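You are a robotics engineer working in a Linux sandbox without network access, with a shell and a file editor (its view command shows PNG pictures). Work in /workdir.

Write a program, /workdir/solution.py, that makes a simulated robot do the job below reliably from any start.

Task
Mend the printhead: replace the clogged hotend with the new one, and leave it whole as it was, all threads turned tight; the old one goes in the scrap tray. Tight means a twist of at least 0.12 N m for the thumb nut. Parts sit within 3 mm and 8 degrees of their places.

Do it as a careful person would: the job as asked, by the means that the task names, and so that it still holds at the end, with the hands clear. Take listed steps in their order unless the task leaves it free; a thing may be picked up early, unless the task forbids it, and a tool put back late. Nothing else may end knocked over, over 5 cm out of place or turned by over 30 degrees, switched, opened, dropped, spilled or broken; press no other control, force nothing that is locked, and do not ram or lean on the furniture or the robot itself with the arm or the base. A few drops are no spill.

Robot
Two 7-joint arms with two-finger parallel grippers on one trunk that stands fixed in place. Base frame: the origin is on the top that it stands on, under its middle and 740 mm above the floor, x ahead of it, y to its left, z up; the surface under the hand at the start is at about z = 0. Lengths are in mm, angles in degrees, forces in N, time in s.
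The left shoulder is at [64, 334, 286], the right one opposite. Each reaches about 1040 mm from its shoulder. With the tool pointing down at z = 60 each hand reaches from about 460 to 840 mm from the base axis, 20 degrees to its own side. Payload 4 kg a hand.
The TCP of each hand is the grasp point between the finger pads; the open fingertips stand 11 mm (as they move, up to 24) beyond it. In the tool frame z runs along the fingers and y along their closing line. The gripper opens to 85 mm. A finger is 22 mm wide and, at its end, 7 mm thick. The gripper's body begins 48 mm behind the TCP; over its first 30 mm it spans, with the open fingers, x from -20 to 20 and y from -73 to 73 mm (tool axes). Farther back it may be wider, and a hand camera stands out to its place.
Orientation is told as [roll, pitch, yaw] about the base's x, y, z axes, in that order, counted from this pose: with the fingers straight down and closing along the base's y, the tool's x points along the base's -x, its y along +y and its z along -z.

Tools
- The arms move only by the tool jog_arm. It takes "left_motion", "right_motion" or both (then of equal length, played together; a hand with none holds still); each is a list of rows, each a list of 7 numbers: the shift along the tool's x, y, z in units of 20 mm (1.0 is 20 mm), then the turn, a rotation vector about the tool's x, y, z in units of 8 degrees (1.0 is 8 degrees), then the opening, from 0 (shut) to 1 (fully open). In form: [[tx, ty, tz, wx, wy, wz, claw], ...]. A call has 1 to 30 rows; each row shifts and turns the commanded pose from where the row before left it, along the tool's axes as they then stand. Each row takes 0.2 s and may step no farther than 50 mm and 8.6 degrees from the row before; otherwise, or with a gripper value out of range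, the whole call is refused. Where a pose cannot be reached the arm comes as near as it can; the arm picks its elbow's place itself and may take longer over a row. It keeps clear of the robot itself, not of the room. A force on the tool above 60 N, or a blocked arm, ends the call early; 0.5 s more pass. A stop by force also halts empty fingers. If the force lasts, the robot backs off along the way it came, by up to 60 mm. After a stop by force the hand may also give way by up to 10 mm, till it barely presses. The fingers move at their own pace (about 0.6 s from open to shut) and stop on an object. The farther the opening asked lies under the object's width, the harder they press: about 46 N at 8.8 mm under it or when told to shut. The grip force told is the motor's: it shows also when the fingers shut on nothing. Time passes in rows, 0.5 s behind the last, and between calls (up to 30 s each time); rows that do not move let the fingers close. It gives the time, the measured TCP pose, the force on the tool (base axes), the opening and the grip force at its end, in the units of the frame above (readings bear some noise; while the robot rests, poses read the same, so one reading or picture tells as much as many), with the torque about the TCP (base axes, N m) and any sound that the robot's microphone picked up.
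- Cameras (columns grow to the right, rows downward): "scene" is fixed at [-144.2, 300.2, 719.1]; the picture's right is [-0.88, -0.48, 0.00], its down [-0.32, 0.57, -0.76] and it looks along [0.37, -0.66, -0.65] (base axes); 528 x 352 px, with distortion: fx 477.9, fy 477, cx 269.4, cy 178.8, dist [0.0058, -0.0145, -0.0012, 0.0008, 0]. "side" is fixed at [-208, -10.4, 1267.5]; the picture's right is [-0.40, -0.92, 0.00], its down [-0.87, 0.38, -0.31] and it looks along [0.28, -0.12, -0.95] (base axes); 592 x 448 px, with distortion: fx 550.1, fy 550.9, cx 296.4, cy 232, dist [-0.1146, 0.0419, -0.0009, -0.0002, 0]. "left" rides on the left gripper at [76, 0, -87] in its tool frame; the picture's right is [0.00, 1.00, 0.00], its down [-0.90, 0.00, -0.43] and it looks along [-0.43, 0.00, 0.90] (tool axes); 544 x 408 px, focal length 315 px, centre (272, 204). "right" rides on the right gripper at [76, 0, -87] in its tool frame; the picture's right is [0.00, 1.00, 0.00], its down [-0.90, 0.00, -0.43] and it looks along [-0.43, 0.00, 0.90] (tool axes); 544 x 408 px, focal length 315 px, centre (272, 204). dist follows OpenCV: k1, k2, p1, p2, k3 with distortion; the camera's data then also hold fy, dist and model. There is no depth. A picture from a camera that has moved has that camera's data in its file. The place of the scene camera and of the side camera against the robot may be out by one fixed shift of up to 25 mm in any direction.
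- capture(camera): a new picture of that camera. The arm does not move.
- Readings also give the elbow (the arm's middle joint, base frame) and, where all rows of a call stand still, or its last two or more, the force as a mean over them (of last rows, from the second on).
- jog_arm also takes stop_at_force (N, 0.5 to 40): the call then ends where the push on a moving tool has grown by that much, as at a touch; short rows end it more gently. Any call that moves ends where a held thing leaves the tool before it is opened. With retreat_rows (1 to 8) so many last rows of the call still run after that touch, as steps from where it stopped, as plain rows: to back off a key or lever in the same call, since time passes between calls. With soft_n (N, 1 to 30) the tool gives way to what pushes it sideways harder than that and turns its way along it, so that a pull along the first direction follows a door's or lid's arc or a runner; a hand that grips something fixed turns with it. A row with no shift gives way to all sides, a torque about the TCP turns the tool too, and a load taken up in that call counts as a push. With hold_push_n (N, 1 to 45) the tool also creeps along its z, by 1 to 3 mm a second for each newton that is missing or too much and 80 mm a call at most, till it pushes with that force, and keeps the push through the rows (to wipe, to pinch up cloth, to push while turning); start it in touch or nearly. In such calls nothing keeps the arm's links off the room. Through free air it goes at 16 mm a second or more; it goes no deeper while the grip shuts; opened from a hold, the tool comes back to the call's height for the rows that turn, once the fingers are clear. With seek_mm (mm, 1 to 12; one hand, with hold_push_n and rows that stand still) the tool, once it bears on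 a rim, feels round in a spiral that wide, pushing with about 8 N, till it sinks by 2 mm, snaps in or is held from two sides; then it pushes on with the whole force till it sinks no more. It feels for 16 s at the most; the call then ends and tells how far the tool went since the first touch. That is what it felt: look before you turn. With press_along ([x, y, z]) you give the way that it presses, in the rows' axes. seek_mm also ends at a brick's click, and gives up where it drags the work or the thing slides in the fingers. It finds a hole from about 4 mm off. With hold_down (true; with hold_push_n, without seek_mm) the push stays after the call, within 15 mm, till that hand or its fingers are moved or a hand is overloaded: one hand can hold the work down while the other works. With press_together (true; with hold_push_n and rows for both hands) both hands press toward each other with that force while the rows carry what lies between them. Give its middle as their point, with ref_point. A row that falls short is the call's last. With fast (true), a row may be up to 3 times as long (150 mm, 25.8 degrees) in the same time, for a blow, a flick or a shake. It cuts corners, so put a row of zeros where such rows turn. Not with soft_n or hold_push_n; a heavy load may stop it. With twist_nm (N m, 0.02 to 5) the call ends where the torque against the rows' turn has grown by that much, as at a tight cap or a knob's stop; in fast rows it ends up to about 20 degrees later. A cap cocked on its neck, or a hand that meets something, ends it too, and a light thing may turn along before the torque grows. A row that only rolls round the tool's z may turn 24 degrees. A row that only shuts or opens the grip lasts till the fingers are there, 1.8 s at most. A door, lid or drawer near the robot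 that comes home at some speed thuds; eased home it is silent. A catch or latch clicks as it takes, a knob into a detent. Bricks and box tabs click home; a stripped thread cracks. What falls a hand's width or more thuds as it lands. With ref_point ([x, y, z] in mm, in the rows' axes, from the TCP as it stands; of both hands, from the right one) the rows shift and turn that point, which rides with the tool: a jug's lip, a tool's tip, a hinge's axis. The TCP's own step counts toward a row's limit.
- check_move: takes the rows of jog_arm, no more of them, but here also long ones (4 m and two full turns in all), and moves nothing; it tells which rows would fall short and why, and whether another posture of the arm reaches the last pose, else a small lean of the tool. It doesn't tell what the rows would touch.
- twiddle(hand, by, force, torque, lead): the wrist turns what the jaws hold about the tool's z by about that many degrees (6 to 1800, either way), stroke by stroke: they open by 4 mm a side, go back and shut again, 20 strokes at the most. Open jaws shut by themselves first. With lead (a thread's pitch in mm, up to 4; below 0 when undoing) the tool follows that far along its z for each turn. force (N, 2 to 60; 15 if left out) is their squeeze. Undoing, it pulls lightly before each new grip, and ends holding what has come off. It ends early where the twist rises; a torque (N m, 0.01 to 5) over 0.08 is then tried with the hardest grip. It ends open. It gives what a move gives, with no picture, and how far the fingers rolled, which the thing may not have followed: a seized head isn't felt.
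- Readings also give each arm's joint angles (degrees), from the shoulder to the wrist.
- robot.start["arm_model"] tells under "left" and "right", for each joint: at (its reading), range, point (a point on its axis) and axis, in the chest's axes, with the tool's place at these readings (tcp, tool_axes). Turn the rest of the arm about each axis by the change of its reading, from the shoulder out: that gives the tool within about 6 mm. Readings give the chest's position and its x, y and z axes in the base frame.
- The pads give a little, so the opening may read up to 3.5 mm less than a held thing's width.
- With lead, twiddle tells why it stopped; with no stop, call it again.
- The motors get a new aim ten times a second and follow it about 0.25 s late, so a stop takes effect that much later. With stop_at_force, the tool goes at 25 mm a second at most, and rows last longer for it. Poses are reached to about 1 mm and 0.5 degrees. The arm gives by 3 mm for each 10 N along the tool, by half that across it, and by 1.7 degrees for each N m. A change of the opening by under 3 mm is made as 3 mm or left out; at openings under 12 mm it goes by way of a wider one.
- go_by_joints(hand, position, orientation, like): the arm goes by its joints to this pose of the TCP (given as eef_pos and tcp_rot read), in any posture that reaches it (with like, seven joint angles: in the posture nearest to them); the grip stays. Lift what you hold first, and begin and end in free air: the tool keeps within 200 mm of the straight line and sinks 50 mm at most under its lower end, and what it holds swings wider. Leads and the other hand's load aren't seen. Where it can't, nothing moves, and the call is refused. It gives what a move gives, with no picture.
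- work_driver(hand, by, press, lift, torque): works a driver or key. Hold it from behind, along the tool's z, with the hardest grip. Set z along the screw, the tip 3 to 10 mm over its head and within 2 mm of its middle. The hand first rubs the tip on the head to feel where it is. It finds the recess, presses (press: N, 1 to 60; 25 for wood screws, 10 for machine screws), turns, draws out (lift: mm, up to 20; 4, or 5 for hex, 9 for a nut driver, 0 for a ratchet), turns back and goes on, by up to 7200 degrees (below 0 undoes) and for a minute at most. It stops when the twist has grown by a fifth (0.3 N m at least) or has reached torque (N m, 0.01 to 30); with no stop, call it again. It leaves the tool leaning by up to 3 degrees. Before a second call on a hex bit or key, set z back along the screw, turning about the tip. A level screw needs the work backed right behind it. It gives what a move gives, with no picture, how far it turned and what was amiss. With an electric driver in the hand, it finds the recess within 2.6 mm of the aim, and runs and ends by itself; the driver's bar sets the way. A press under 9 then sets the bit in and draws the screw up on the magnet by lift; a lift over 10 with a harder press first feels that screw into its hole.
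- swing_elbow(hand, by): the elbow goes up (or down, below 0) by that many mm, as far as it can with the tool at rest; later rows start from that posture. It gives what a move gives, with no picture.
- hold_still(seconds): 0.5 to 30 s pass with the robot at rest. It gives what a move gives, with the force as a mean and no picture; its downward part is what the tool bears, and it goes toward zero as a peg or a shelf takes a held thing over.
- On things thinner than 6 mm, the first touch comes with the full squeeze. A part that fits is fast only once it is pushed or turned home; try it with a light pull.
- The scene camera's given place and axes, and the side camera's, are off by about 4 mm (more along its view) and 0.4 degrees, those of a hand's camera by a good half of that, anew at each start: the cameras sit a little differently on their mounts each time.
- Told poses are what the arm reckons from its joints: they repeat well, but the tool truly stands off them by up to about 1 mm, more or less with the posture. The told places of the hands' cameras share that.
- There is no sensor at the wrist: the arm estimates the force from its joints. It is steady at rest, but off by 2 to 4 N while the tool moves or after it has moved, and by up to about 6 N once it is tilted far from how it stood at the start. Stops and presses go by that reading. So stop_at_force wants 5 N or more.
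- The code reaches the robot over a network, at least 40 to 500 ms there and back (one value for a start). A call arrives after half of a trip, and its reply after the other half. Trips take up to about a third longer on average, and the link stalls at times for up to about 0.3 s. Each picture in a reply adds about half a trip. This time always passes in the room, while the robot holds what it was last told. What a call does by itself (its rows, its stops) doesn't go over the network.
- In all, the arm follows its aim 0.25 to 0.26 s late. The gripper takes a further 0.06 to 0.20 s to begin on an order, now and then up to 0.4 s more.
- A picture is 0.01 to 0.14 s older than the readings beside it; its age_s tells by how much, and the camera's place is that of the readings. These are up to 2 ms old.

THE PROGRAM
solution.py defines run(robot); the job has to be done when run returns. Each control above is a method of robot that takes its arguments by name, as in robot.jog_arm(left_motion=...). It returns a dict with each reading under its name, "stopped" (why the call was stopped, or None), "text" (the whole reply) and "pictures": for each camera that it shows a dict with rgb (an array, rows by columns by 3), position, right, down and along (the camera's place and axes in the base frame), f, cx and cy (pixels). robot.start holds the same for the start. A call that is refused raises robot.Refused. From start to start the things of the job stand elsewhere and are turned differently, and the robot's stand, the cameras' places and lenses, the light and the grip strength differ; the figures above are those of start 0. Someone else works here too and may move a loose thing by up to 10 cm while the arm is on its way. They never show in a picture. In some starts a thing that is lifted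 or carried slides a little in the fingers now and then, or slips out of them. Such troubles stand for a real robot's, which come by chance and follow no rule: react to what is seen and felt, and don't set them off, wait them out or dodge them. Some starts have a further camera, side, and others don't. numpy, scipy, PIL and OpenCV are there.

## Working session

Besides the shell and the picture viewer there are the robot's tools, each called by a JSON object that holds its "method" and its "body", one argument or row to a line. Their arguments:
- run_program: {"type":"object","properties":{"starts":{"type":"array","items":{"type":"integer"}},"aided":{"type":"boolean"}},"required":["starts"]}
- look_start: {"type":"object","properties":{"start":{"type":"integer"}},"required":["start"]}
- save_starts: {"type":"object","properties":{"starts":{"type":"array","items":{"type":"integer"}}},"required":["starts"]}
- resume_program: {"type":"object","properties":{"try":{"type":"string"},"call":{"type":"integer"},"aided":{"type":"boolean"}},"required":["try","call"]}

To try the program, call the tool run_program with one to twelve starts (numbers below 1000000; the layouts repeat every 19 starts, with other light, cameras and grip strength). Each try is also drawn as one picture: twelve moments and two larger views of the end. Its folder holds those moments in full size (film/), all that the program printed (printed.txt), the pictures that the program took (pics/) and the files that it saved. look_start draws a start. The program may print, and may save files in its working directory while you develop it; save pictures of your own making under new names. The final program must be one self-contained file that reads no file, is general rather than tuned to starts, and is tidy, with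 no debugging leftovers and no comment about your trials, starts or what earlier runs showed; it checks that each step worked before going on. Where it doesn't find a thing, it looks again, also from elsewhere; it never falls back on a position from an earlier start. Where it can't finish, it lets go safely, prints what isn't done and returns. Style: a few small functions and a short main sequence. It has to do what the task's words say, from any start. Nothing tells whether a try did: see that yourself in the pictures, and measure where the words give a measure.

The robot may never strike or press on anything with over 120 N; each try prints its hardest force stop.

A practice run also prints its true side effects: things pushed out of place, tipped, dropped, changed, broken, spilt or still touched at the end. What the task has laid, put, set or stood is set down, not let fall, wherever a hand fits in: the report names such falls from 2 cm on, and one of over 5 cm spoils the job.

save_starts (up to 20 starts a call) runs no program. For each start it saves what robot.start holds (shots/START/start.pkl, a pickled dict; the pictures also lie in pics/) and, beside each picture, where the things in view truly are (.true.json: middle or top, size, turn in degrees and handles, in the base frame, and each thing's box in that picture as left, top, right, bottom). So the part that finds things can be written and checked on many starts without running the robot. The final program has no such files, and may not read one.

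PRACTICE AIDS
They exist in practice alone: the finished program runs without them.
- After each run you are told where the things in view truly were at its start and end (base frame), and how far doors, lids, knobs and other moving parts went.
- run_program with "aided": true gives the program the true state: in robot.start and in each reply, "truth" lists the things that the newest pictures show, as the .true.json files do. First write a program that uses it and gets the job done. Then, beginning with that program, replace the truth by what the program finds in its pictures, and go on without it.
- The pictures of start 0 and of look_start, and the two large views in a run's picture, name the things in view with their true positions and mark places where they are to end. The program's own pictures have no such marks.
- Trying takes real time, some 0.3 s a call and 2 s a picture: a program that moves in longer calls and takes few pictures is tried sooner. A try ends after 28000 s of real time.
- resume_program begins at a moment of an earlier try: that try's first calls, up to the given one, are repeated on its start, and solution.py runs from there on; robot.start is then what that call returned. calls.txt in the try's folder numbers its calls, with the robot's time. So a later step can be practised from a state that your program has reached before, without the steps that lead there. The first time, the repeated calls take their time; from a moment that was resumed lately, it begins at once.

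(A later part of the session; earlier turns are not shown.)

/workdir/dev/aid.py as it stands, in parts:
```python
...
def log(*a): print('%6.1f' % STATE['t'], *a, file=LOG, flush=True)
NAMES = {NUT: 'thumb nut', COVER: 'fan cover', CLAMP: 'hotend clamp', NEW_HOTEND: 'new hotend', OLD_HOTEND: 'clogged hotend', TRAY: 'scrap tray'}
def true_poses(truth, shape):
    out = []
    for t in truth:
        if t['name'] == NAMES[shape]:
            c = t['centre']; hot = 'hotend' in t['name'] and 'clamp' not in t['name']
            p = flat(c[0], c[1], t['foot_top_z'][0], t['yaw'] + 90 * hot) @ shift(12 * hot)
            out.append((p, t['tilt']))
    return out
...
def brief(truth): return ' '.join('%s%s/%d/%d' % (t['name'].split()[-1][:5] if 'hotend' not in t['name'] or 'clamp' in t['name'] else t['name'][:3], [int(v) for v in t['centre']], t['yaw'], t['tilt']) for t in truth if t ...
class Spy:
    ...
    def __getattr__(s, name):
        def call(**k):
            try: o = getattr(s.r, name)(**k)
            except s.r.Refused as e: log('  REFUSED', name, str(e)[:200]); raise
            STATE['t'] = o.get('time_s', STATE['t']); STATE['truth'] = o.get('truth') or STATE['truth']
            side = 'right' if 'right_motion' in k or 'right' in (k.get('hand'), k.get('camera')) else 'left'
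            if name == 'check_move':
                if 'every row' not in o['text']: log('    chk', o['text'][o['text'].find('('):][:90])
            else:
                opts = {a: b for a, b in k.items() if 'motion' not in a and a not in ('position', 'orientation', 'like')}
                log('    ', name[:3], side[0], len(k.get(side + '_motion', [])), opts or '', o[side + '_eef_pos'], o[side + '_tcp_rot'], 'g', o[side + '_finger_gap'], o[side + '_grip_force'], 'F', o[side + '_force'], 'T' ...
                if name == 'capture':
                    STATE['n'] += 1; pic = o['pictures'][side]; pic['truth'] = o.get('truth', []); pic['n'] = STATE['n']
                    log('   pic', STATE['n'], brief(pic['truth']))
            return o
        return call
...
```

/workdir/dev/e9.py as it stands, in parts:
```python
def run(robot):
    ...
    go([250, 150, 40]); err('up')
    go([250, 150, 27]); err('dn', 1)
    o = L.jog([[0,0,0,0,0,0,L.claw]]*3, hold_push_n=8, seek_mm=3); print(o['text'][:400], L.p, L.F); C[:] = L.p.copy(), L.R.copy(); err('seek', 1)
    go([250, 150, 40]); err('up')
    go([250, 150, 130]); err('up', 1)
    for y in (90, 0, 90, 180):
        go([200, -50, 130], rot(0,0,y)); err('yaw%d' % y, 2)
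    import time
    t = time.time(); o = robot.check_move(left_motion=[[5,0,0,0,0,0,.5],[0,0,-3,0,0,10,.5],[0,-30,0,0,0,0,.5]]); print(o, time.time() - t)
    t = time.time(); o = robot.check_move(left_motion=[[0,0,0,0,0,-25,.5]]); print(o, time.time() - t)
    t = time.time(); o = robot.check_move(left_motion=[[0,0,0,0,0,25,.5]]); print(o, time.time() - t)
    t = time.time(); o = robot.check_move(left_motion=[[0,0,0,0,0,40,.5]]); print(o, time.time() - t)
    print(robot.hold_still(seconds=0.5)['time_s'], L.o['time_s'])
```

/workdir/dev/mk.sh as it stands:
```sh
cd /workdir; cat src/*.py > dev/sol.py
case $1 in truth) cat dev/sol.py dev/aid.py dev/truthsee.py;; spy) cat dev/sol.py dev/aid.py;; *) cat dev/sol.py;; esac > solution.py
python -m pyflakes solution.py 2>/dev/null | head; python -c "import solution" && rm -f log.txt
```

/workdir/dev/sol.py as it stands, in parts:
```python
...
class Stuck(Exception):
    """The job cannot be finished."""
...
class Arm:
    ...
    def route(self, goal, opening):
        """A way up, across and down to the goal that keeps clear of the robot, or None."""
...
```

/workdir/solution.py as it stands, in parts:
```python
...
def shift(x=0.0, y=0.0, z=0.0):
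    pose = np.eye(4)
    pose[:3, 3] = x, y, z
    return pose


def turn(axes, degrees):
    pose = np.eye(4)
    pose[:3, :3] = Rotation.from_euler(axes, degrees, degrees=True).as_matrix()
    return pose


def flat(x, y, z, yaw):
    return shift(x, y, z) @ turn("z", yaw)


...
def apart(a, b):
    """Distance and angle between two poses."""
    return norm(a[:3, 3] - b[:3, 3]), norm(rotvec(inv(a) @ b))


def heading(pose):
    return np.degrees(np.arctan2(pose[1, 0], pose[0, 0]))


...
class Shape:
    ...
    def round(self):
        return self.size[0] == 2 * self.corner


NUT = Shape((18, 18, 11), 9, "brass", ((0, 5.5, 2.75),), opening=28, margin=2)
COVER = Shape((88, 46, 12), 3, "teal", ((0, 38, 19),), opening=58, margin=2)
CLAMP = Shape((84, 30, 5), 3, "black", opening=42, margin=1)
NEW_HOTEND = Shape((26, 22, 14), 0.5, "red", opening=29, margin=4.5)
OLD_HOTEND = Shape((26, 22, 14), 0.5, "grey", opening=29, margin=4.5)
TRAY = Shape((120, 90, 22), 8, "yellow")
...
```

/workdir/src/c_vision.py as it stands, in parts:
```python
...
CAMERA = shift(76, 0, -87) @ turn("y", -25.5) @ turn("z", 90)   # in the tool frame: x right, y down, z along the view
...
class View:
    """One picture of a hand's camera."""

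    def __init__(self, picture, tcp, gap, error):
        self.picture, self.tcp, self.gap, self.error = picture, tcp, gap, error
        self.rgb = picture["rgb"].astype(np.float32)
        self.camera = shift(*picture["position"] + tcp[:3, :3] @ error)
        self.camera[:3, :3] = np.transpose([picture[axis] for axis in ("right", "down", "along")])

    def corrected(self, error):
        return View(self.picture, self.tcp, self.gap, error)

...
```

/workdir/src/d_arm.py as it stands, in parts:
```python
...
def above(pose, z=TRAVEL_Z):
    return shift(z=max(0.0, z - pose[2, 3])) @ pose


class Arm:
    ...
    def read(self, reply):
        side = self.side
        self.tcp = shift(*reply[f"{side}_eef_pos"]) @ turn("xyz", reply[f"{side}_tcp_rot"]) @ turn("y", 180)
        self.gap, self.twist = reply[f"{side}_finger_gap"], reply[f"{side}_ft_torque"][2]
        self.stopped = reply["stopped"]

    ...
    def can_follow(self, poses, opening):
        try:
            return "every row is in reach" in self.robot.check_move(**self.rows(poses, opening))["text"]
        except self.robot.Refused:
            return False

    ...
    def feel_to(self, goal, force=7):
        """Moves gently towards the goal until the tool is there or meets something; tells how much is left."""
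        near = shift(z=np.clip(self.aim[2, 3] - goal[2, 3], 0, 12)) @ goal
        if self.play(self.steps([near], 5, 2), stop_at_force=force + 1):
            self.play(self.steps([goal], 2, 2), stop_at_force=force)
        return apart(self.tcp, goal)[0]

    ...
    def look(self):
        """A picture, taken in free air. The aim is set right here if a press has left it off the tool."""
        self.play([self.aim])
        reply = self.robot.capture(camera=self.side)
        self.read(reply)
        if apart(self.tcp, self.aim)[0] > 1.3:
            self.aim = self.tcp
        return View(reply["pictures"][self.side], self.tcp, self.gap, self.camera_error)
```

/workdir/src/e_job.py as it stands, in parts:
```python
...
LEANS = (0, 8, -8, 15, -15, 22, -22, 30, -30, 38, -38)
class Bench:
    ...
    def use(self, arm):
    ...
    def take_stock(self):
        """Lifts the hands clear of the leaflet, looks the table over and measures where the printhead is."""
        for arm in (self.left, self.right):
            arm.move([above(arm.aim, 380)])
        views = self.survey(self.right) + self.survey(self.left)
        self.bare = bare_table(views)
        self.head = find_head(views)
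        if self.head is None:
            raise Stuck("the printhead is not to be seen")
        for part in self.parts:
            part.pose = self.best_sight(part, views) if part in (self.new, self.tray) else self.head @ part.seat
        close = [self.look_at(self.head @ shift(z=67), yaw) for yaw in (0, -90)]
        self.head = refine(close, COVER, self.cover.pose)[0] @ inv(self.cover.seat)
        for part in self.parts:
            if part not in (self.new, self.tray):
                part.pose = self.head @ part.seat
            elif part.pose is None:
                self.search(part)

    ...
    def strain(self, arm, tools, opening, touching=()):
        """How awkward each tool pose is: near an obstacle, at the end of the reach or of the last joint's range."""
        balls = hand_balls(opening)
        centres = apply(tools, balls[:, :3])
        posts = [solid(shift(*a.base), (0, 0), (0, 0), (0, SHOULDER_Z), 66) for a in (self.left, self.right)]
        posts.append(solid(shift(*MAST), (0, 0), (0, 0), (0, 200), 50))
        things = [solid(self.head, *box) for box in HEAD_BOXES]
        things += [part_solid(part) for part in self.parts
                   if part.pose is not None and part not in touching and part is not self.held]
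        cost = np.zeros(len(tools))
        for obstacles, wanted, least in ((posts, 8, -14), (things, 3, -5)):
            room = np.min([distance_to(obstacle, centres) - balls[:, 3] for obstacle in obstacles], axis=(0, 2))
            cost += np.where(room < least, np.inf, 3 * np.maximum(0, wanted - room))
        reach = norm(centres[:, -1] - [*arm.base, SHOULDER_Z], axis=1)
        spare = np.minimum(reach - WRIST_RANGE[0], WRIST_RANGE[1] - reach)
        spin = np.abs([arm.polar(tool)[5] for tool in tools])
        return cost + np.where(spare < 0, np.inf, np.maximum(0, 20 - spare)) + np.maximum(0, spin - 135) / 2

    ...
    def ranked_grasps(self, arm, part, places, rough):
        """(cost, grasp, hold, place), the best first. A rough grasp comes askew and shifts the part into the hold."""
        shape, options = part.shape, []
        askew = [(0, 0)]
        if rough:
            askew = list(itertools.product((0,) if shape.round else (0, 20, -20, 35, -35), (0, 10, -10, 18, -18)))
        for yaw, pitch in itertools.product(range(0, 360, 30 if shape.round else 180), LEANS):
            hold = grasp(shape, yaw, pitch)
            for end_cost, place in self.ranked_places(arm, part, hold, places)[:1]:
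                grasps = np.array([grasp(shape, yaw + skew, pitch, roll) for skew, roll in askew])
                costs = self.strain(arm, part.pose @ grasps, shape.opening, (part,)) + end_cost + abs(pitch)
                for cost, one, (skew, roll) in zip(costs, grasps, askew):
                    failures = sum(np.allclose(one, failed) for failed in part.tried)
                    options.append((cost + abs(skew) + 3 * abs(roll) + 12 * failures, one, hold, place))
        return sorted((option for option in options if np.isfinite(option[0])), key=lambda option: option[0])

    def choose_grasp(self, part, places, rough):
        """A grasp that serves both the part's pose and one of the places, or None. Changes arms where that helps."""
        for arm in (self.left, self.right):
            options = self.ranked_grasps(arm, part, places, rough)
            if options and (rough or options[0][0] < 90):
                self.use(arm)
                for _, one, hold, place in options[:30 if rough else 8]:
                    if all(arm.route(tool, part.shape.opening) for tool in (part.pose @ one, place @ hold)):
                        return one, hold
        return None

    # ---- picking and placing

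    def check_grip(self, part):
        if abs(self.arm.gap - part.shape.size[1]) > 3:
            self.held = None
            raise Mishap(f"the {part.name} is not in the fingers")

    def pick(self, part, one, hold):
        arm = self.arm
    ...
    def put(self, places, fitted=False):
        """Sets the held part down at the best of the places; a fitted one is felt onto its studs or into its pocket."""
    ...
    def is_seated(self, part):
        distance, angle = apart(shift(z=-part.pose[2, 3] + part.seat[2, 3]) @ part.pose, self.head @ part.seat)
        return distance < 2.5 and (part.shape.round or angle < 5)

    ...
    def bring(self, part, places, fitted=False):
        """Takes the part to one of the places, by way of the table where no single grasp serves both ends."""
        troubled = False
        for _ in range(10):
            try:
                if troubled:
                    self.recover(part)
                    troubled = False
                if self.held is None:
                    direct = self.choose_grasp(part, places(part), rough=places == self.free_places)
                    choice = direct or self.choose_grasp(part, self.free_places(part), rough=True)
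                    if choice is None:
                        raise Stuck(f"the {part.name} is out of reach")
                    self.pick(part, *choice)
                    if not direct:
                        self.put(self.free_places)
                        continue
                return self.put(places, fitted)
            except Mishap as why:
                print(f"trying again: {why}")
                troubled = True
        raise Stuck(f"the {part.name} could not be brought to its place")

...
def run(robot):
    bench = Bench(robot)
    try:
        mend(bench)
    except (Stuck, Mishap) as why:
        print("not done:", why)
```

View /workdir/v/a.png

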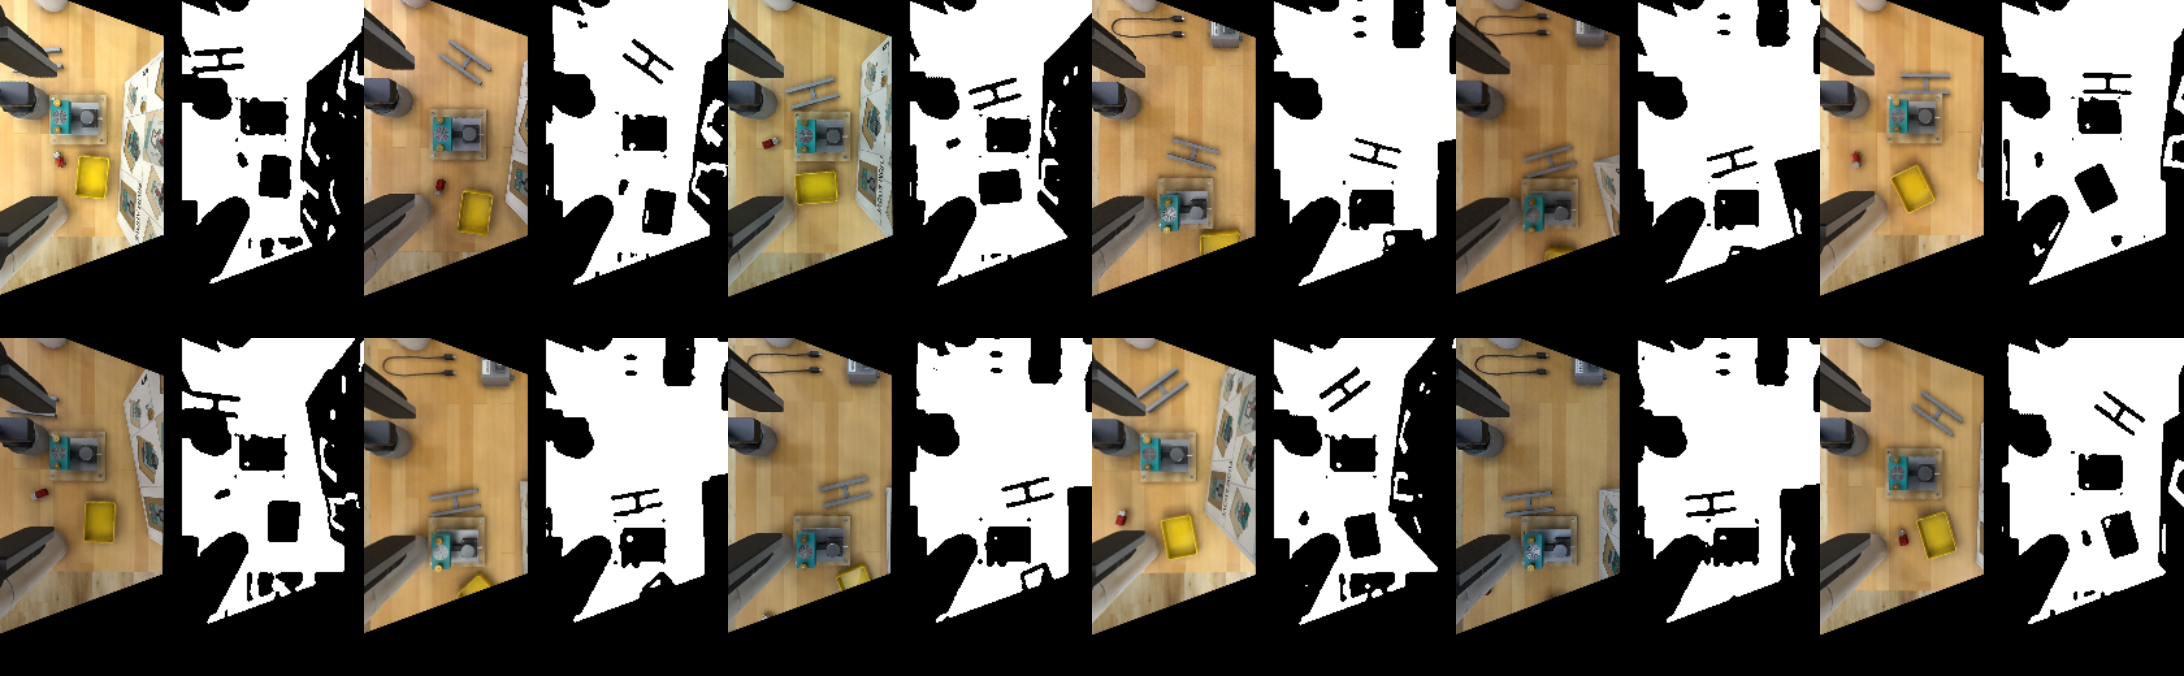

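{"method": "run_program", "body": {
  "starts": [0,4,2,17],
  "aided": true
}}

```text
start 0: the program ran to its end; ended at 10 s after 6 calls; force stops 0; side effects: none; picture: runs/012_start0/film.png
truly, at the start (base frame, mm): new hotend middle [70.0, -163.0, 7.0], turned -57.0 degrees; fan cover middle [170.0, -100.0, 61.0], turned -90.0 degrees; thumb nut middle [170.0, -66.0, 72.0], turned -90.0 degrees; thumb nut middle [170.0, -134.0, 72.0], turned -90.0 degrees; clogged hotend middle [158.0, -100.0, 43.0], turned -90.0 degrees; scrap top [190.0, -301.0, 4.0], turned -68.0 degrees; leaflet middle [416.0, -192.0, 133.0], turned -98.0 degrees; scrap tray middle [190.0, -301.0, 11.0], turned -68.0 degrees; parts rest middle [169.0, 47.0, 6.0], turned -108.0 degrees
truly, at the end (base frame, mm): new hotend middle [70.0, -163.0, 7.0], turned -57.0 degrees; fan cover middle [170.0, -100.0, 61.0], turned -90.0 degrees; thumb nut middle [170.0, -66.0, 72.0], turned -90.0 degrees; thumb nut middle [170.0, -134.0, 72.0], turned -90.0 degrees; clogged hotend middle [158.0, -100.0, 43.0], turned -90.0 degrees; scrap top [190.0, -301.0, 4.0], turned -68.0 degrees; leaflet middle [416.0, -192.0, 133.0], turned -98.0 degrees; scrap tray middle [190.0, -301.0, 11.0], turned -68.0 degrees; parts rest middle [169.0, 47.0, 6.0], turned -108.0 degrees

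    reply = self.robot.capture(camera=self.side)
  File "solution.py", line 816, in call
    log('    ', name[:3], side[0], len(k.get(side + '_motion', [])), opts or '', o[side + '_eef_pos'], o[side + '_tcp_rot'], 'g', o[side + '_finger_gap'], o[side + '_grip_force'], 'F', o[side + '_force'], 'T', o[side + '_ft_torque'][2], 'q', [int(v) for v in o[side + '_joint angles']], (o['stopped'] or '')[:110], {a: b for a, b in o.items() if 'sound' in a or 'hear' in a} or '')
                                                                                 ~^^^^^^^^^^^^^^^^^^^
KeyError: 'right_eef_pos'

start 4: the program ran to its end; ended at 8 s after 6 calls; force stops 0; side effects: none; picture: runs/012_start4/film.png
truly, at the start (base frame, mm): new hotend middle [241.0, -589.0, 7.0], turned -69.0 degrees; hotend clamp middle [170.0, -300.0, 52.0], turned -90.0 degrees; fan cover middle [170.0, -300.0, 61.0], turned -90.0 degrees; thumb nut middle [170.0, -266.0, 72.0], turned -90.0 degrees; thumb nut middle [170.0, -334.0, 72.0], turned -90.0 degrees; clogged hotend middle [158.0, -300.0, 43.0], turned -90.0 degrees; scrap top [298.0, -430.0, 4.0], turned 4.0 degrees; leaflet middle [503.0, -329.0, 133.0], turned -89.0 degrees; scrap tray middle [298.0, -430.0, 11.0], turned 4.0 degrees; tape measure middle [520.0, 0.0, 33.0], turned 82.0 degrees
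truly, at the end (base frame, mm): new hotend middle [241.0, -589.0, 7.0], turned -69.0 degrees; hotend clamp middle [170.0, -300.0, 52.0], turned -90.0 degrees; fan cover middle [170.0, -300.0, 61.0], turned -90.0 degrees; thumb nut middle [170.0, -266.0, 72.0], turned -90.0 degrees; thumb nut middle [170.0, -334.0, 72.0], turned -90.0 degrees; clogged hotend middle [158.0, -300.0, 43.0], turned -90.0 degrees; scrap top [298.0, -430.0, 4.0], turned 4.0 degrees; scrap tray middle [298.0, -430.0, 11.0], turned 4.0 degrees; leaflet middle [503.0, -329.0, 133.0], turned -89.0 degrees; tape measure middle [520.0, 0.0, 33.0], turned 82.0 degrees; parts rest middle [213.0, -153.0, 6.0], turned -106.0 degrees

    reply = self.robot.capture(camera=self.side)
  File "solution.py", line 816, in call
    log('    ', name[:3], side[0], len(k.get(side + '_motion', [])), opts or '', o[side + '_eef_pos'], o[side + '_tcp_rot'], 'g', o[side + '_finger_gap'], o[side + '_grip_force'], 'F', o[side + '_force'], 'T', o[side + '_ft_torque'][2], 'q', [int(v) for v in o[side + '_joint angles']], (o['stopped'] or '')[:110], {a: b for a, b in o.items() if 'sound' in a or 'hear' in a} or '')
                                                                                 ~^^^^^^^^^^^^^^^^^^^
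KeyError: 'right_eef_pos'

start 2: the program ran to its end; ended at 9 s after 6 calls; force stops 0; side effects: none; picture: runs/012_start2/film.png
truly, at the start (base frame, mm): new hotend middle [133.0, -262.0, 7.0], turned -17.0 degrees; hotend clamp middle [170.0, -100.0, 52.0], turned -90.0 degrees; fan cover middle [170.0, -100.0, 61.0], turned -90.0 degrees; thumb nut middle [170.0, -66.0, 72.0], turned -90.0 degrees; thumb nut middle [170.0, -134.0, 72.0], turned -90.0 degrees; clogged hotend middle [158.0, -100.0, 43.0], turned -90.0 degrees; scrap top [243.0, -329.0, 4.0], turned -98.0 degrees; leaflet middle [453.0, -106.0, 133.0], turned -98.0 degrees; tape measure middle [520.0, 200.0, 33.0], turned 82.0 degrees; scrap tray middle [243.0, -329.0, 11.0], turned -98.0 degrees; parts rest middle [210.0, 115.0, 6.0], turned -125.0 degrees
truly, at the end (base frame, mm): new hotend middle [133.0, -262.0, 7.0], turned -17.0 degrees; hotend clamp middle [170.0, -100.0, 52.0], turned -90.0 degrees; fan cover middle [170.0, -100.0, 61.0], turned -90.0 degrees; thumb nut middle [170.0, -66.0, 72.0], turned -90.0 degrees; thumb nut middle [170.0, -134.0, 72.0], turned -90.0 degrees; clogged hotend middle [158.0, -100.0, 43.0], turned -90.0 degrees; scrap top [243.0, -329.0, 4.0], turned -98.0 degrees; leaflet middle [453.0, -106.0, 133.0], turned -98.0 degrees; scrap tray middle [243.0, -329.0, 11.0], turned -98.0 degrees

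    reply = self.robot.capture(camera=self.side)
  File "solution.py", line 816, in call
    log('    ', name[:3], side[0], len(k.get(side + '_motion', [])), opts or '', o[side + '_eef_pos'], o[side + '_tcp_rot'], 'g', o[side + '_finger_gap'], o[side + '_grip_force'], 'F', o[side + '_force'], 'T', o[side + '_ft_torque'][2], 'q', [int(v) for v in o[side + '_joint angles']], (o['stopped'] or '')[:110], {a: b for a, b in o.items() if 'sound' in a or 'hear' in a} or '')
                                                                                 ~^^^^^^^^^^^^^^^^^^^
KeyError: 'right_eef_pos'

start 17: the program ran to its end; ended at 2 s after 1 calls; force stops 0; side effects: none; picture: runs/012_start17/film.png
truly, at the start (base frame, mm): new hotend middle [3.0, -434.0, 7.0], turned 171.0 degrees; fan cover middle [170.0, -300.0, 61.0], turned -90.0 degrees; thumb nut middle [170.0, -266.0, 72.0], turned -90.0 degrees; thumb nut middle [170.0, -334.0, 72.0], turned -90.0 degrees; clogged hotend middle [158.0, -300.0, 43.0], turned -90.0 degrees; scrap top [216.0, -538.0, 4.0], turned -105.0 degrees; tape measure middle [520.0, 0.0, 33.0], turned 82.0 degrees; leaflet middle [436.0, -354.0, 133.0], turned -90.0 degrees; scrap tray middle [216.0, -538.0, 11.0], turned -105.0 degrees
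truly, at the end (base frame, mm): new hotend middle [3.0, -434.0, 7.0], turned 171.0 degrees; fan cover middle [170.0, -300.0, 61.0], turned -90.0 degrees; thumb nut middle [170.0, -266.0, 72.0], turned -90.0 degrees; thumb nut middle [170.0, -334.0, 72.0], turned -90.0 degrees; clogged hotend middle [158.0, -300.0, 43.0], turned -90.0 degrees; scrap top [216.0, -538.0, 4.0], turned -105.0 degrees; tape measure middle [520.0, 0.0, 33.0], turned 82.0 degrees; leaflet middle [436.0, -354.0, 133.0], turned -90.0 degrees; scrap tray middle [216.0, -538.0, 11.0], turned -105.0 degrees
not done: the left arm did not arrive (it fell short)
```

```bash
cd /workdir; python - <<'E'
def sub(p,a,b):
    s=open(p).read(); assert a in s,(p,a); open(p,'w').write(s.replace(a,b))
sub('src/d_arm.py','''        reply = self.robot.capture(camera=self.side)
        self.read(reply)
        if apart(self.tcp, self.aim)[0] > 1.3:
            self.aim = self.tcp
        return View(reply["pictures"][self.side], self.tcp, self.gap, self.camera_error)''','''        if apart(self.tcp, self.aim)[0] > 1.3:
            self.aim = self.tcp
        return View(self.robot.capture(camera=self.side)["pictures"][self.side], self.gap, self.camera_error)''')
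sub('src/c_vision.py','''picture, tcp, gap, error):
        self.picture, self.tcp, self.gap, self.error = picture, tcp, gap, error
        self.rgb = picture["rgb"].astype(np.float32)
        self.camera = shift(*picture["position"] + tcp[:3, :3] @ error)
        self.camera[:3, :3] = np.transpose([picture[axis] for axis in ("right", "down", "along")])
''','''picture, gap, error):
        self.picture, self.gap, self.error = picture, gap, error
        self.rgb = picture["rgb"].astype(np.float32)
        told = shift(*picture["position"])
        told[:3, :3] = Rotation.from_matrix([picture[axis] for axis in ("right", "down", "along")]).as_matrix().T
        self.tcp = told @ inv(CAMERA)
        self.camera = self.tcp @ shift(*error) @ CAMERA
''')
sub('src/c_vision.py','View(self.picture, self.tcp, self.gap, error)','View(self.picture, self.gap, error)')
sub('src/e_job.py','above(arm.aim, 380)','above(arm.aim, 320)')
sub('dev/aid.py',"""            else:
                opts""","""            elif name != 'capture':
                opts""")
sub('dev/aid.py',"""                if name == 'capture':
                    STATE['n'] += 1; pic = o['pictures'][side]; pic['truth'] = o.get('truth', []); pic['n'] = STATE['n']
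                    log('   pic', STATE['n'], brief(pic['truth']))""","""            else:
                STATE['n'] += 1; pic = o['pictures'][side]; pic['truth'] = o.get('truth', []); pic['n'] = STATE['n']
                log('   pic', STATE['n'], brief(pic['truth']))""")
E
cat > dev/fake.py <<'E'
"""Kinematic stand-in: catches Python errors before a long run."""
import sys, os, json, glob, pickle, time; os.chdir('/workdir/v'); sys.path.insert(0,'/workdir')
import solution as S, numpy as np
from solution import *
lay=int(sys.argv[1]); s0=pickle.load(open(f'/workdir/shots/{lay}/start.pkl','rb'))
T={}
for f in glob.glob(f'/workdir/shots/{lay}/pics/*.true.json'):
    for t in json.load(open(f))['things']: T[t['name']]=t
class Fake:
    class Refused(Exception): pass
    start=s0; t=0; n=0
    def __init__(s):
        s.p={h:shift(*s0[h+'_eef_pos'])@turn('y',180) for h in ('left','right')}; s.gap={'left':85,'right':85}
        c=T['fan cover']['centre']; H=shift(c[0],c[1]); tp=lambda sh:true_poses([T[NAMES[sh]]],sh)[0][0]
        s.o=[[NUT,H@shift(0,34,67)],[NUT,H@shift(0,-34,67)],[COVER,H@flat(0,0,55,90)],[CLAMP,H@flat(0,0,50,90)],[OLD_HOTEND,H@shift(z=36)],[NEW_HOTEND,tp(NEW_HOTEND)],[TRAY,tp(TRAY) if 'scrap tray' in T else flat(230,-290,0,-90)]]; s.held=None
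    def truth(s):
        out=[]
        for sh,p in s.o:
            hot=sh in (NEW_HOTEND,OLD_HOTEND); q=p@shift(-12*hot)
            out.append(dict(name=NAMES[sh],centre=list(q[:3,3]),foot_top_z=[q[2,3],0],yaw=heading(p)-90*hot,tilt=0))
        return out
    def reply(s):
        o=dict(stopped=None,time_s=s.t,truth=s.truth(),text='every row is in reach')
        for h in s.p: o.update({h+'_eef_pos':list(s.p[h][:3,3].round(1)),h+'_tcp_rot':list(Rotation.from_matrix((s.p[h]@turn('y',180))[:3,:3]).as_euler('xyz',degrees=True).round(2)),h+'_finger_gap':s.gap[h],h+'_grip_force':0,h+'_force':[0,0,0],h+'_ft_torque':[0,0,.2*(s.held is not None)],h+'_joint angles':[0]*7})
        return o
    def jog_arm(s,**k):
        h='left' if 'left_motion' in k else 'right'; s.t+=.9; stop=None
        for r in k[h+'_motion']:
            assert norm(r[:3])*20<=50 and (norm(r[3:6])*8<=8.6 or (norm(r[:5])==0 and abs(r[5])*8<=24)),r
            M=shift(*np.array(r[:3])*20); M[:3,:3]=Rotation.from_rotvec(np.array(r[3:6])*8,degrees=True).as_matrix(); s.t+=.2
            if s.held and s.held[0][0] is NUT and 'stop_at_force' in k and (s.p[h]@M)[2,3]>s.p[h][2,3] and s.held[0][1][2,3]>60 and s.n%9<7 and k['stop_at_force']<8: s.n+=1; stop='force'; break
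            s.p[h]=s.p[h]@M
            if r[6]==0 and not s.held:
                o=min(s.o,key=lambda o:norm((o[1]@shift(z=o[0].margin)-s.p[h]@shift(z=22))[:3,3])); s.held=(o,inv(s.p[h])@o[1]); s.gap[h]=o[0].size[1]
            elif r[6]>0: s.held=None; s.gap[h]=r[6]*85
            if s.held: s.held[0][1]=s.p[h]@s.held[1]
        return dict(s.reply(),stopped=stop)
    def check_move(s,**k):
        r=np.array(list(k.values())[0]); s.t+=.4
        if len(r)>30 or norm(r[:,3:6],axis=1).sum()*8>720: raise s.Refused('long')
        return s.reply()
    def go_by_joints(s,hand,position,orientation,like): s.p[hand]=shift(*position)@turn('xyz',orientation)@turn('y',180); return s.reply()
    def capture(s,camera):
        c=s.p[camera]@CAMERA; rgb=np.zeros((408,544,3),np.uint8); rgb[:]=200,160,100
        return dict(truth=s.truth(),pictures={camera:dict(rgb=rgb,position=c[:3,3],right=c[:3,0],down=c[:3,1],along=c[:3,2],f=314.6,cx=272,cy=204)})
t=time.time(); f=Fake(); S.run(f); print('sim',f.t,'cpu',time.time()-t)
E
sh dev/mk.sh truth; for l in 0 17; do python dev/fake.py $l; grep -v "   jog\|  pic\|stroke" v/log.txt | cut -c1-150 | head -70; done
```

```text
not done: the left thumb nut does not catch its thread
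sim 454.3999999999894 cpu 2.3950443267822266
   0.0 > take_stock 
  14.7      go_ r 0 {'hand': 'right'} [np.float64(-77.0), np.float64(-650.5), np.float64(266.6)] [np.float64(-1.9), np.float64(3.4), np.float64(9.9)] 
  38.5 > unscrew left thumb nut 
  38.5 > reach_for left thumb nut 
 118.4 < unscrew 1440.0 | 
 121.4 > bring left thumb nut free_places 
 121.4 > put free_places  
 124.8    in hand off [-0.  -0.   4.8]
 126.3 > set_down (168.0 24.0 28.9 y-22.5 t0)  
 136.6 > unscrew right thumb nut 
 136.6 > reach_for right thumb nut 
 155.6 < unscrew 180.0 | 
 158.8 > bring right thumb nut free_places 
 158.8 > put free_places  
 162.8    in hand off [-0.   0.   4.8]
 164.3 > set_down (224.0 24.0 26.1 y-22.5 t0)  
 174.8 > bring fan cover free_places 
 175.6 > pick fan cover (0.0 0.0 23.7 y180.0 t0) (0.0 0.0 23.7 y180.0 t0) 
 190.4 > put free_places  
 194.4    in hand off [-0. -0. -0.]
 195.9 > set_down (360.0 -120.0 23.7 y-90.0 t0)  
 206.6 > bring hotend clamp free_places 
 207.4 > pick hotend clamp (0.0 0.0 24.6 y180.0 t0) (0.0 0.0 24.6 y180.0 t0) 
 222.0 > put free_places  
 226.0    in hand off [-0. -0. -0.]
 227.5 > set_down (304.0 -248.0 24.6 y-90.0 t0)  
 238.0 > bring clogged hotend tray_places 
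 238.8 > pick clogged hotend (0.0 0.0 28.4 y0.0 t0) (0.0 0.0 28.4 y0.0 t0) 
 255.2 > put tray_places  
 259.2    in hand off [ 0. -0. -0.]
 260.7 > set_down (201.0 -305.7 32.4 y-23.0 t0)  
 270.8 > bring new hotend seat_places {'fitted': True}
 271.6 > pick new hotend (0.0 0.0 28.4 y0.0 t0) (0.0 0.0 28.4 y0.0 t0) 
 290.0 > put seat_places  
 293.6    in hand off [ 0. -0. -0.]
 295.1 > set_down (170.0 -100.0 64.4 y0.0 t0)  
 303.8 > bring hotend clamp seat_places {'fitted': True}
 304.6 > pick hotend clamp (0.0 0.0 24.6 y180.0 t0) (0.0 0.0 24.6 y180.0 t0) 
 324.4 > put seat_places  
 328.4    in hand off [-0. -0. -0.]
 329.9 > set_down (170.0 -100.0 74.6 y-90.0 t0)  
 338.2 > bring fan cover seat_places {'fitted': True}
 339.0 > pick fan cover (0.0 0.0 23.7 y180.0 t0) (0.0 0.0 23.7 y180.0 t0) 
 358.0 > put seat_places  
 362.0    in hand off [-0. -0. -0.]
 363.5 > set_down (170.0 -100.0 78.7 y-90.0 t0)  
 371.6 > bring left thumb nut seat_places {'fitted': True}
 372.4 > pick left thumb nut (0.0 0.0 26.1 y0.0 t0) (0.0 0.0 26.1 y0.0 t0) 
 392.2 > put seat_places  
 395.6    in hand off [ 0. -0. -0.]
 397.1 > set_down (170.0 -66.0 97.9 y0.0 t0)  
 404.2 > screw_down left thumb nut  
 404.2 > reach_for left thumb nut 
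 454.4 < screw_down !! the left thumb nut does not catch its thread | nut[170, -66, 87]/0/0 nut[223, 23, -4]/180/0 cover[169, -99, 50]/89/0 clamp[170,
not done: the left thumb nut does not catch its thread
sim 461.2999999999889 cpu 2.307227373123169
   0.0 > take_stock 
  14.7      go_ r 0 {'hand': 'right'} [np.float64(-77.0), np.float64(-650.5), np.float64(266.6)] [np.float64(-1.9), np.float64(3.4), np.float64(9.9)] 
  39.9 > unscrew left thumb nut 
  39.9 > reach_for left thumb nut 
 109.6 < unscrew 719.9999999999992 | 
 112.6 > bring left thumb nut free_places 
 112.6 > put free_places  
 116.4    in hand off [-0.  -1.   4.8]
 117.9 > set_down (320.0 -280.0 27.5 y67.5 t0)  
 128.2 > unscrew right thumb nut 
 128.2 > reach_for right thumb nut 
 148.0 < unscrew 89.99999999999993 | 
 151.2 > bring right thumb nut free_places 
 151.2 > put free_places  
 155.2    in hand off [ 0.6 -0.   4.8]
 156.7 > set_down (262.0 -174.0 26.9 y45.0 t8)  
 167.2 > bring fan cover free_places 
 168.0 > pick fan cover (6.2 -2.3 25.0 y160.0 t22) (6.6 -0.0 25.0 y180.0 t22) 
 184.6 > put free_places  
 188.6    in hand off [-0.   0.1 -0. ]
 190.1 > set_down (184.0 -105.4 25.0 y-90.0 t22)  
 200.6 > bring hotend clamp free_places 
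 201.4 > pick hotend clamp (9.8 -0.0 25.5 y180.0 t30) (9.8 -0.0 25.5 y180.0 t30) 
 215.8 > put free_places  
 220.0    in hand off [-0.  0. -0.]
 221.5 > set_down (348.0 -182.2 25.5 y-90.0 t30)  
 232.0 > bring clogged hotend tray_places 
 232.8 > pick clogged hotend (12.3 -0.0 28.5 y180.0 t38) (12.3 -0.0 28.5 y180.0 t38) 
 249.4 > put tray_places  
 254.2    in hand off [0. 0. 0.]
 255.7 > set_down (222.3 -514.6 32.5 y-105.0 t38)  
 265.8 > bring new hotend seat_places {'fitted': True}
 275.2      go_ r 0 {'hand': 'right'} [np.float64(60.0), np.float64(-580.0), np.float64(330.0)] [np.float64(0.0), np.float64(-0.0), np.float64(90.0)] 
 276.0 > pick new hotend (10.0 0.0 29.3 y0.0 t30) (10.0 0.0 29.3 y0.0 t30) 
 295.2 > put seat_places  
 300.4    in hand off [ 0. -0.  0.]
 301.9 > set_down (180.0 -300.0 65.3 y0.0 t30)  
 310.6 > bring hotend clamp seat_places {'fitted': True}
 315.9      go_ r 0 {'hand': 'right'} [np.float64(-77.0), np.float64(-650.5), np.float64(266.6)] [np.float64(-1.9), np.float64(3.4), np.float64(9.9)] 
 316.7 > pick hotend clamp (9.8 -0.0 25.5 y180.0 t30) (9.8 -0.0 25.5 y180.0 t30) 
 338.9 > put seat_places  
 343.1    in hand off [-0.  0. -0.]
 344.6 > set_down (170.0 -290.2 75.5 y-90.0 t30)  
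 352.9 > bring fan cover seat_places {'fitted': True}
 353.7 > pick fan cover (8.8 -0.0 24.8 y180.0 t30) (8.8 -0.0 24.8 y180.0 t30) 
 372.5 > put seat_places  
 376.5    in hand off [-0.  0. -0.]
 378.0 > set_down (170.0 -291.1 79.8 y-90.0 t30)  
 386.1 > bring left thumb nut seat_places {'fitted': True}
 386.9 > pick left thumb nut (0.0 0.0 26.1 y0.0 t0) (0.0 0.0 26.1 y0.0 t0) 
 406.9 > put seat_places  
 410.7    in hand off [-0. -0.  0.]
 412.2 > set_down (170.0 -266.0 97.9 y0.0 t0)  
 419.3 > screw_down left thumb nut  
 419.3 > reach_for left thumb nut 
 461.3 < screw_down !! the left thumb nut does not catch its thread | nut[170, -265, 87]/0/0 nut[260, -176, -3]/90/0 cover[170, -299, 50]/89/0 clamp[1
```

```bash
cd /workdir; cat > dev/ed.py <<'E'
def sub(p,a,b):
    p='/workdir/'+p; s=open(p).read(); assert s.count(a)==1,(p,s.count(a),a); open(p,'w').write(s.replace(a,b))
def cut(p,a,b,new):
    p='/workdir/'+p; s=open(p).read(); i=s.index(a); j=s.index(b,i) if b else len(s); open(p,'w').write(s[:i]+new+s[j:])
E
python - <<'E'
import sys; sys.path.insert(0,'dev')
from ed import *
J='src/e_job.py'
sub(J,'((posts, 8, -14), (things, 3, -5))','((posts, 3, -12), (things, 3, -5))')
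sub(J,'3 * np.maximum(0, wanted - room)','2 * np.maximum(0, wanted - room)')
sub(J,"180), LEANS):","180), LEANS if rough else LEANS[:7]):")
cut(J,'    def choose_grasp','    # ---- picking','''    def choose_grasp(self, part, places, arms, rough=False):
        """A grasp that serves both the part's pose and one of the places, or None. Changes arms where that helps."""
        for arm in arms:
            options = self.ranked_grasps(arm, part, places(part), rough)
            if options:
                self.use(arm)
            for _, one, hold, place in options[:30 if rough else 8]:
                if all(arm.route(tool, part.shape.opening + 4) for tool in (part.pose @ one, place @ hold)):
                    return one, hold
        return None

''')
cut(J,'                    direct = self.choose_grasp','                return self.put(places','''                    both = (self.left, self.right)
                    direct = self.choose_grasp(part, places, both[:1] if fitted else both)
                    choice = direct or self.choose_grasp(part, self.free_places, both, rough=not self.is_seated(part))
                    if choice is None:
                        raise Stuck(f"the {part.name} is out of reach")
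                    self.pick(part, *choice)
                    if not direct and places != self.free_places:
                        self.put(self.free_places)
                        continue
''')
E
sh dev/mk.sh truth; python dev/fake.py 17; grep  "> pick\|set_down\|go_" v/log.txt | cut -c1-110 | head -70
```

```text
not done: the left thumb nut does not catch its thread
sim 532.6999999999881 cpu 2.820221185684204
  14.7      go_ r 0 {'hand': 'right'} [np.float64(-77.0), np.float64(-650.5), np.float64(266.6)] [np.float64(-
 117.9 > set_down (320.0 -280.0 27.5 y67.5 t0)  
 154.3 > set_down (260.0 -176.0 26.1 y45.0 t0)  
 165.6 > pick fan cover (6.6 -0.0 25.0 y180.0 t22) (6.6 -0.0 25.0 y180.0 t22) 
 187.3 > set_down (184.0 -105.4 25.0 y-90.0 t22)  
 198.6 > pick hotend clamp (7.3 -0.0 25.8 y180.0 t22) (7.3 -0.0 25.8 y180.0 t22) 
 218.7 > set_down (348.0 -184.7 25.8 y-90.0 t22)  
 230.0 > pick clogged hotend (0.0 0.0 28.4 y0.0 t0) (0.0 0.0 28.4 y0.0 t0) 
 252.3 > set_down (260.0 -116.0 28.4 y0.0 t0)  
 267.9      go_ r 0 {'hand': 'right'} [np.float64(60.0), np.float64(-580.0), np.float64(330.0)] [np.float64(0.
 268.7 > pick clogged hotend (0.0 0.0 28.4 y0.0 t0) (0.0 0.0 28.4 y0.0 t0) 
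 298.6 > set_down (212.9 -549.6 32.4 y-105.0 t0)  
 312.2      go_ r 0 {'hand': 'right'} [np.float64(-77.0), np.float64(-650.5), np.float64(266.6)] [np.float64(-
 313.0 > pick new hotend (-4.9 -6.2 34.0 y0.0 t23) (-5.2 0.0 29.6 y0.0 t15) 
 345.2 > set_down (260.8 -111.1 34.4 y-99.0 t15)  
 356.1 > pick new hotend (0.0 0.0 28.4 y0.0 t0) (0.0 0.0 28.4 y0.0 t0) 
 380.8 > set_down (170.0 -300.0 64.4 y0.0 t0)  
 390.3 > pick hotend clamp (7.3 -0.0 25.8 y180.0 t22) (7.3 -0.0 25.8 y180.0 t22) 
 416.0 > set_down (170.0 -292.7 75.8 y-90.0 t22)  
 425.1 > pick fan cover (6.6 -0.0 25.0 y180.0 t22) (6.6 -0.0 25.0 y180.0 t22) 
 449.4 > set_down (170.0 -293.4 80.0 y-90.0 t22)  
 458.3 > pick left thumb nut (0.0 0.0 26.1 y0.0 t0) (0.0 0.0 26.1 y0.0 t0) 
 483.6 > set_down (170.0 -266.0 97.9 y0.0 t0)  
```

{"method": "run_program", "body": {
  "starts": [0,4,2,17],
  "aided": true
}}

```text
start 0: the program ran to its end; ended at 1767 s after 974 calls; force stops 0; side effects: ph nut1 is still touched; picture: runs/013_start0/film.png
truly, at the start (base frame, mm): new hotend middle [70.0, -163.0, 7.0], turned -57.0 degrees; fan cover middle [170.0, -100.0, 61.0], turned -90.0 degrees; thumb nut middle [170.0, -66.0, 72.0], turned -90.0 degrees; thumb nut middle [170.0, -134.0, 72.0], turned -90.0 degrees; clogged hotend middle [158.0, -100.0, 43.0], turned -90.0 degrees; scrap top [190.0, -301.0, 4.0], turned -68.0 degrees; leaflet middle [416.0, -192.0, 133.0], turned -98.0 degrees; scrap tray middle [190.0, -301.0, 11.0], turned -68.0 degrees; parts rest middle [169.0, 47.0, 6.0], turned -108.0 degrees
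truly, at the end (base frame, mm): new hotend middle [158.0, -101.0, 43.0], turned -90.0 degrees; hotend clamp middle [170.0, -100.0, 54.0], turned -89.0 degrees; fan cover middle [170.0, -100.0, 63.0], turned -89.0 degrees; thumb nut middle [170.0, -66.0, 70.0], turned 67.0 degrees; thumb nut middle [170.0, -133.0, 80.0], turned 74.0 degrees; clogged hotend middle [191.0, -302.0, 11.0], turned -158.0 degrees; scrap top [190.0, -302.0, 4.0], turned -68.0 degrees; scrap tray middle [190.0, -302.0, 11.0], turned -68.0 degrees; parts rest middle [169.0, 47.0, 6.0], turned -108.0 degrees; leaflet middle [416.0, -192.0, 133.0], turned -98.0 degrees
left thumb nut False
trying again: the right thumb nut does not go down into its place
trying again: the right thumb nut does not go down into its place
trying again: the right thumb nut does not go down into its place
trying again: the right thumb nut does not go down into its place
trying again: the right thumb nut does not go down into its place
trying again: the right thumb nut does not go down into its place
trying again: the right thumb nut does not go down into its place
trying again: the right thumb nut does not go down into its place
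trying again: the right thumb nut does not go down into its place
trying again: the right thumb nut does not go down into its place
not done: the right thumb nut could not be brought to its place

start 4: the program ran to its end; ended at 910 s after 686 calls; force stops 0; side effects: none; picture: runs/013_start4/film.png
truly, at the start (base frame, mm): new hotend middle [241.0, -589.0, 7.0], turned -69.0 degrees; hotend clamp middle [170.0, -300.0, 52.0], turned -90.0 degrees; fan cover middle [170.0, -300.0, 61.0], turned -90.0 degrees; thumb nut middle [170.0, -266.0, 72.0], turned -90.0 degrees; thumb nut middle [170.0, -334.0, 72.0], turned -90.0 degrees; clogged hotend middle [158.0, -300.0, 43.0], turned -90.0 degrees; scrap top [298.0, -430.0, 4.0], turned 4.0 degrees; leaflet middle [503.0, -329.0, 133.0], turned -89.0 degrees; scrap tray middle [298.0, -430.0, 11.0], turned 4.0 degrees; tape measure middle [520.0, 0.0, 33.0], turned 82.0 degrees
truly, at the end (base frame, mm): new hotend middle [241.0, -589.0, 7.0], turned -69.0 degrees; hotend clamp middle [344.0, -112.0, 3.0], turned -90.0 degrees; fan cover middle [235.0, -58.0, 6.0], turned -89.0 degrees; thumb nut middle [321.0, -280.0, 6.0], turned -7.0 degrees; thumb nut middle [329.0, -223.0, 6.0], turned 0.0 degrees; clogged hotend middle [158.0, -300.0, 43.0], turned -89.0 degrees; scrap top [298.0, -430.0, 4.0], turned 4.0 degrees; parts rest middle [213.0, -153.0, 6.0], turned -106.0 degrees; scrap tray middle [298.0, -430.0, 11.0], turned 4.0 degrees; leaflet middle [503.0, -329.0, 133.0], turned -89.0 degrees
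trying again: the clogged hotend is not in the fingers
trying again: the clogged hotend is not in the fingers
trying again: the clogged hotend is not in the fingers
trying again: the clogged hotend is not in the fingers
trying again: the clogged hotend is not in the fingers
trying again: the clogged hotend is not in the fingers
trying again: the clogged hotend is not in the fingers
trying again: the clogged hotend is not in the fingers
trying again: the clogged hotend is not in the fingers
trying again: the clogged hotend is not in the fingers
not done: the clogged hotend could not be brought to its place

start 2: the program ran to its end; ended at 1516 s after 935 calls; force stops 0; side effects: ph nut1 is still touched; picture: runs/013_start2/film.png
truly, at the start (base frame, mm): new hotend middle [133.0, -262.0, 7.0], turned -17.0 degrees; hotend clamp middle [170.0, -100.0, 52.0], turned -90.0 degrees; fan cover middle [170.0, -100.0, 61.0], turned -90.0 degrees; thumb nut middle [170.0, -66.0, 72.0], turned -90.0 degrees; thumb nut middle [170.0, -134.0, 72.0], turned -90.0 degrees; clogged hotend middle [158.0, -100.0, 43.0], turned -90.0 degrees; scrap top [243.0, -329.0, 4.0], turned -98.0 degrees; leaflet middle [453.0, -106.0, 133.0], turned -98.0 degrees; tape measure middle [520.0, 200.0, 33.0], turned 82.0 degrees; scrap tray middle [243.0, -329.0, 11.0], turned -98.0 degrees; parts rest middle [210.0, 115.0, 6.0], turned -125.0 degrees
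truly, at the end (base frame, mm): new hotend middle [158.0, -101.0, 43.0], turned -90.0 degrees; hotend clamp middle [170.0, -100.0, 54.0], turned -89.0 degrees; fan cover middle [170.0, -100.0, 63.0], turned -89.0 degrees; thumb nut middle [170.0, -66.0, 70.0], turned 105.0 degrees; thumb nut middle [170.0, -134.0, 80.0], turned 55.0 degrees; clogged hotend middle [244.0, -329.0, 11.0], turned 172.0 degrees; scrap top [243.0, -329.0, 4.0], turned -98.0 degrees; scrap tray middle [243.0, -329.0, 11.0], turned -98.0 degrees; parts rest middle [210.0, 115.0, 6.0], turned -125.0 degrees; leaflet middle [453.0, -106.0, 133.0], turned -98.0 degrees
left thumb nut True
trying again: the right thumb nut does not go down into its place
trying again: the right thumb nut does not go down into its place
trying again: the right thumb nut does not go down into its place
trying again: the right thumb nut does not go down into its place
trying again: the right thumb nut is not in the fingers
trying again: the right thumb nut does not go down into its place
trying again: the right thumb nut does not go down into its place
trying again: the right thumb nut does not go down into its place
trying again: the right thumb nut does not go down into its place
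trying again: the right thumb nut does not go down into its place
not done: the right thumb nut could not be brought to its place

start 17: the program ran to its end; ended at 795 s after 450 calls; force stops 0; side effects: none; picture: runs/013_start17/film.png
truly, at the start (base frame, mm): new hotend middle [3.0, -434.0, 7.0], turned 171.0 degrees; fan cover middle [170.0, -300.0, 61.0], turned -90.0 degrees; thumb nut middle [170.0, -266.0, 72.0], turned -90.0 degrees; thumb nut middle [170.0, -334.0, 72.0], turned -90.0 degrees; clogged hotend middle [158.0, -300.0, 43.0], turned -90.0 degrees; scrap top [216.0, -538.0, 4.0], turned -105.0 degrees; tape measure middle [520.0, 0.0, 33.0], turned 82.0 degrees; leaflet middle [436.0, -354.0, 133.0], turned -90.0 degrees; scrap tray middle [216.0, -538.0, 11.0], turned -105.0 degrees
truly, at the end (base frame, mm): new hotend middle [3.0, -434.0, 7.0], turned 171.0 degrees; hotend clamp middle [170.0, -300.0, 53.0], turned -89.0 degrees; fan cover middle [170.0, -300.0, 61.0], turned -89.0 degrees; thumb nut middle [260.0, -178.0, 6.0], turned 174.0 degrees; thumb nut middle [170.0, -334.0, 77.0], turned 115.0 degrees; clogged hotend middle [158.0, -300.0, 43.0], turned -89.0 degrees; scrap top [216.0, -538.0, 4.0], turned -105.0 degrees; parts rest middle [125.0, -189.0, 6.0], turned -83.0 degrees; scrap tray middle [216.0, -538.0, 11.0], turned -105.0 degrees; leaflet middle [436.0, -354.0, 133.0], turned -90.0 degrees
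not done: the right thumb nut is not in the fingers
```

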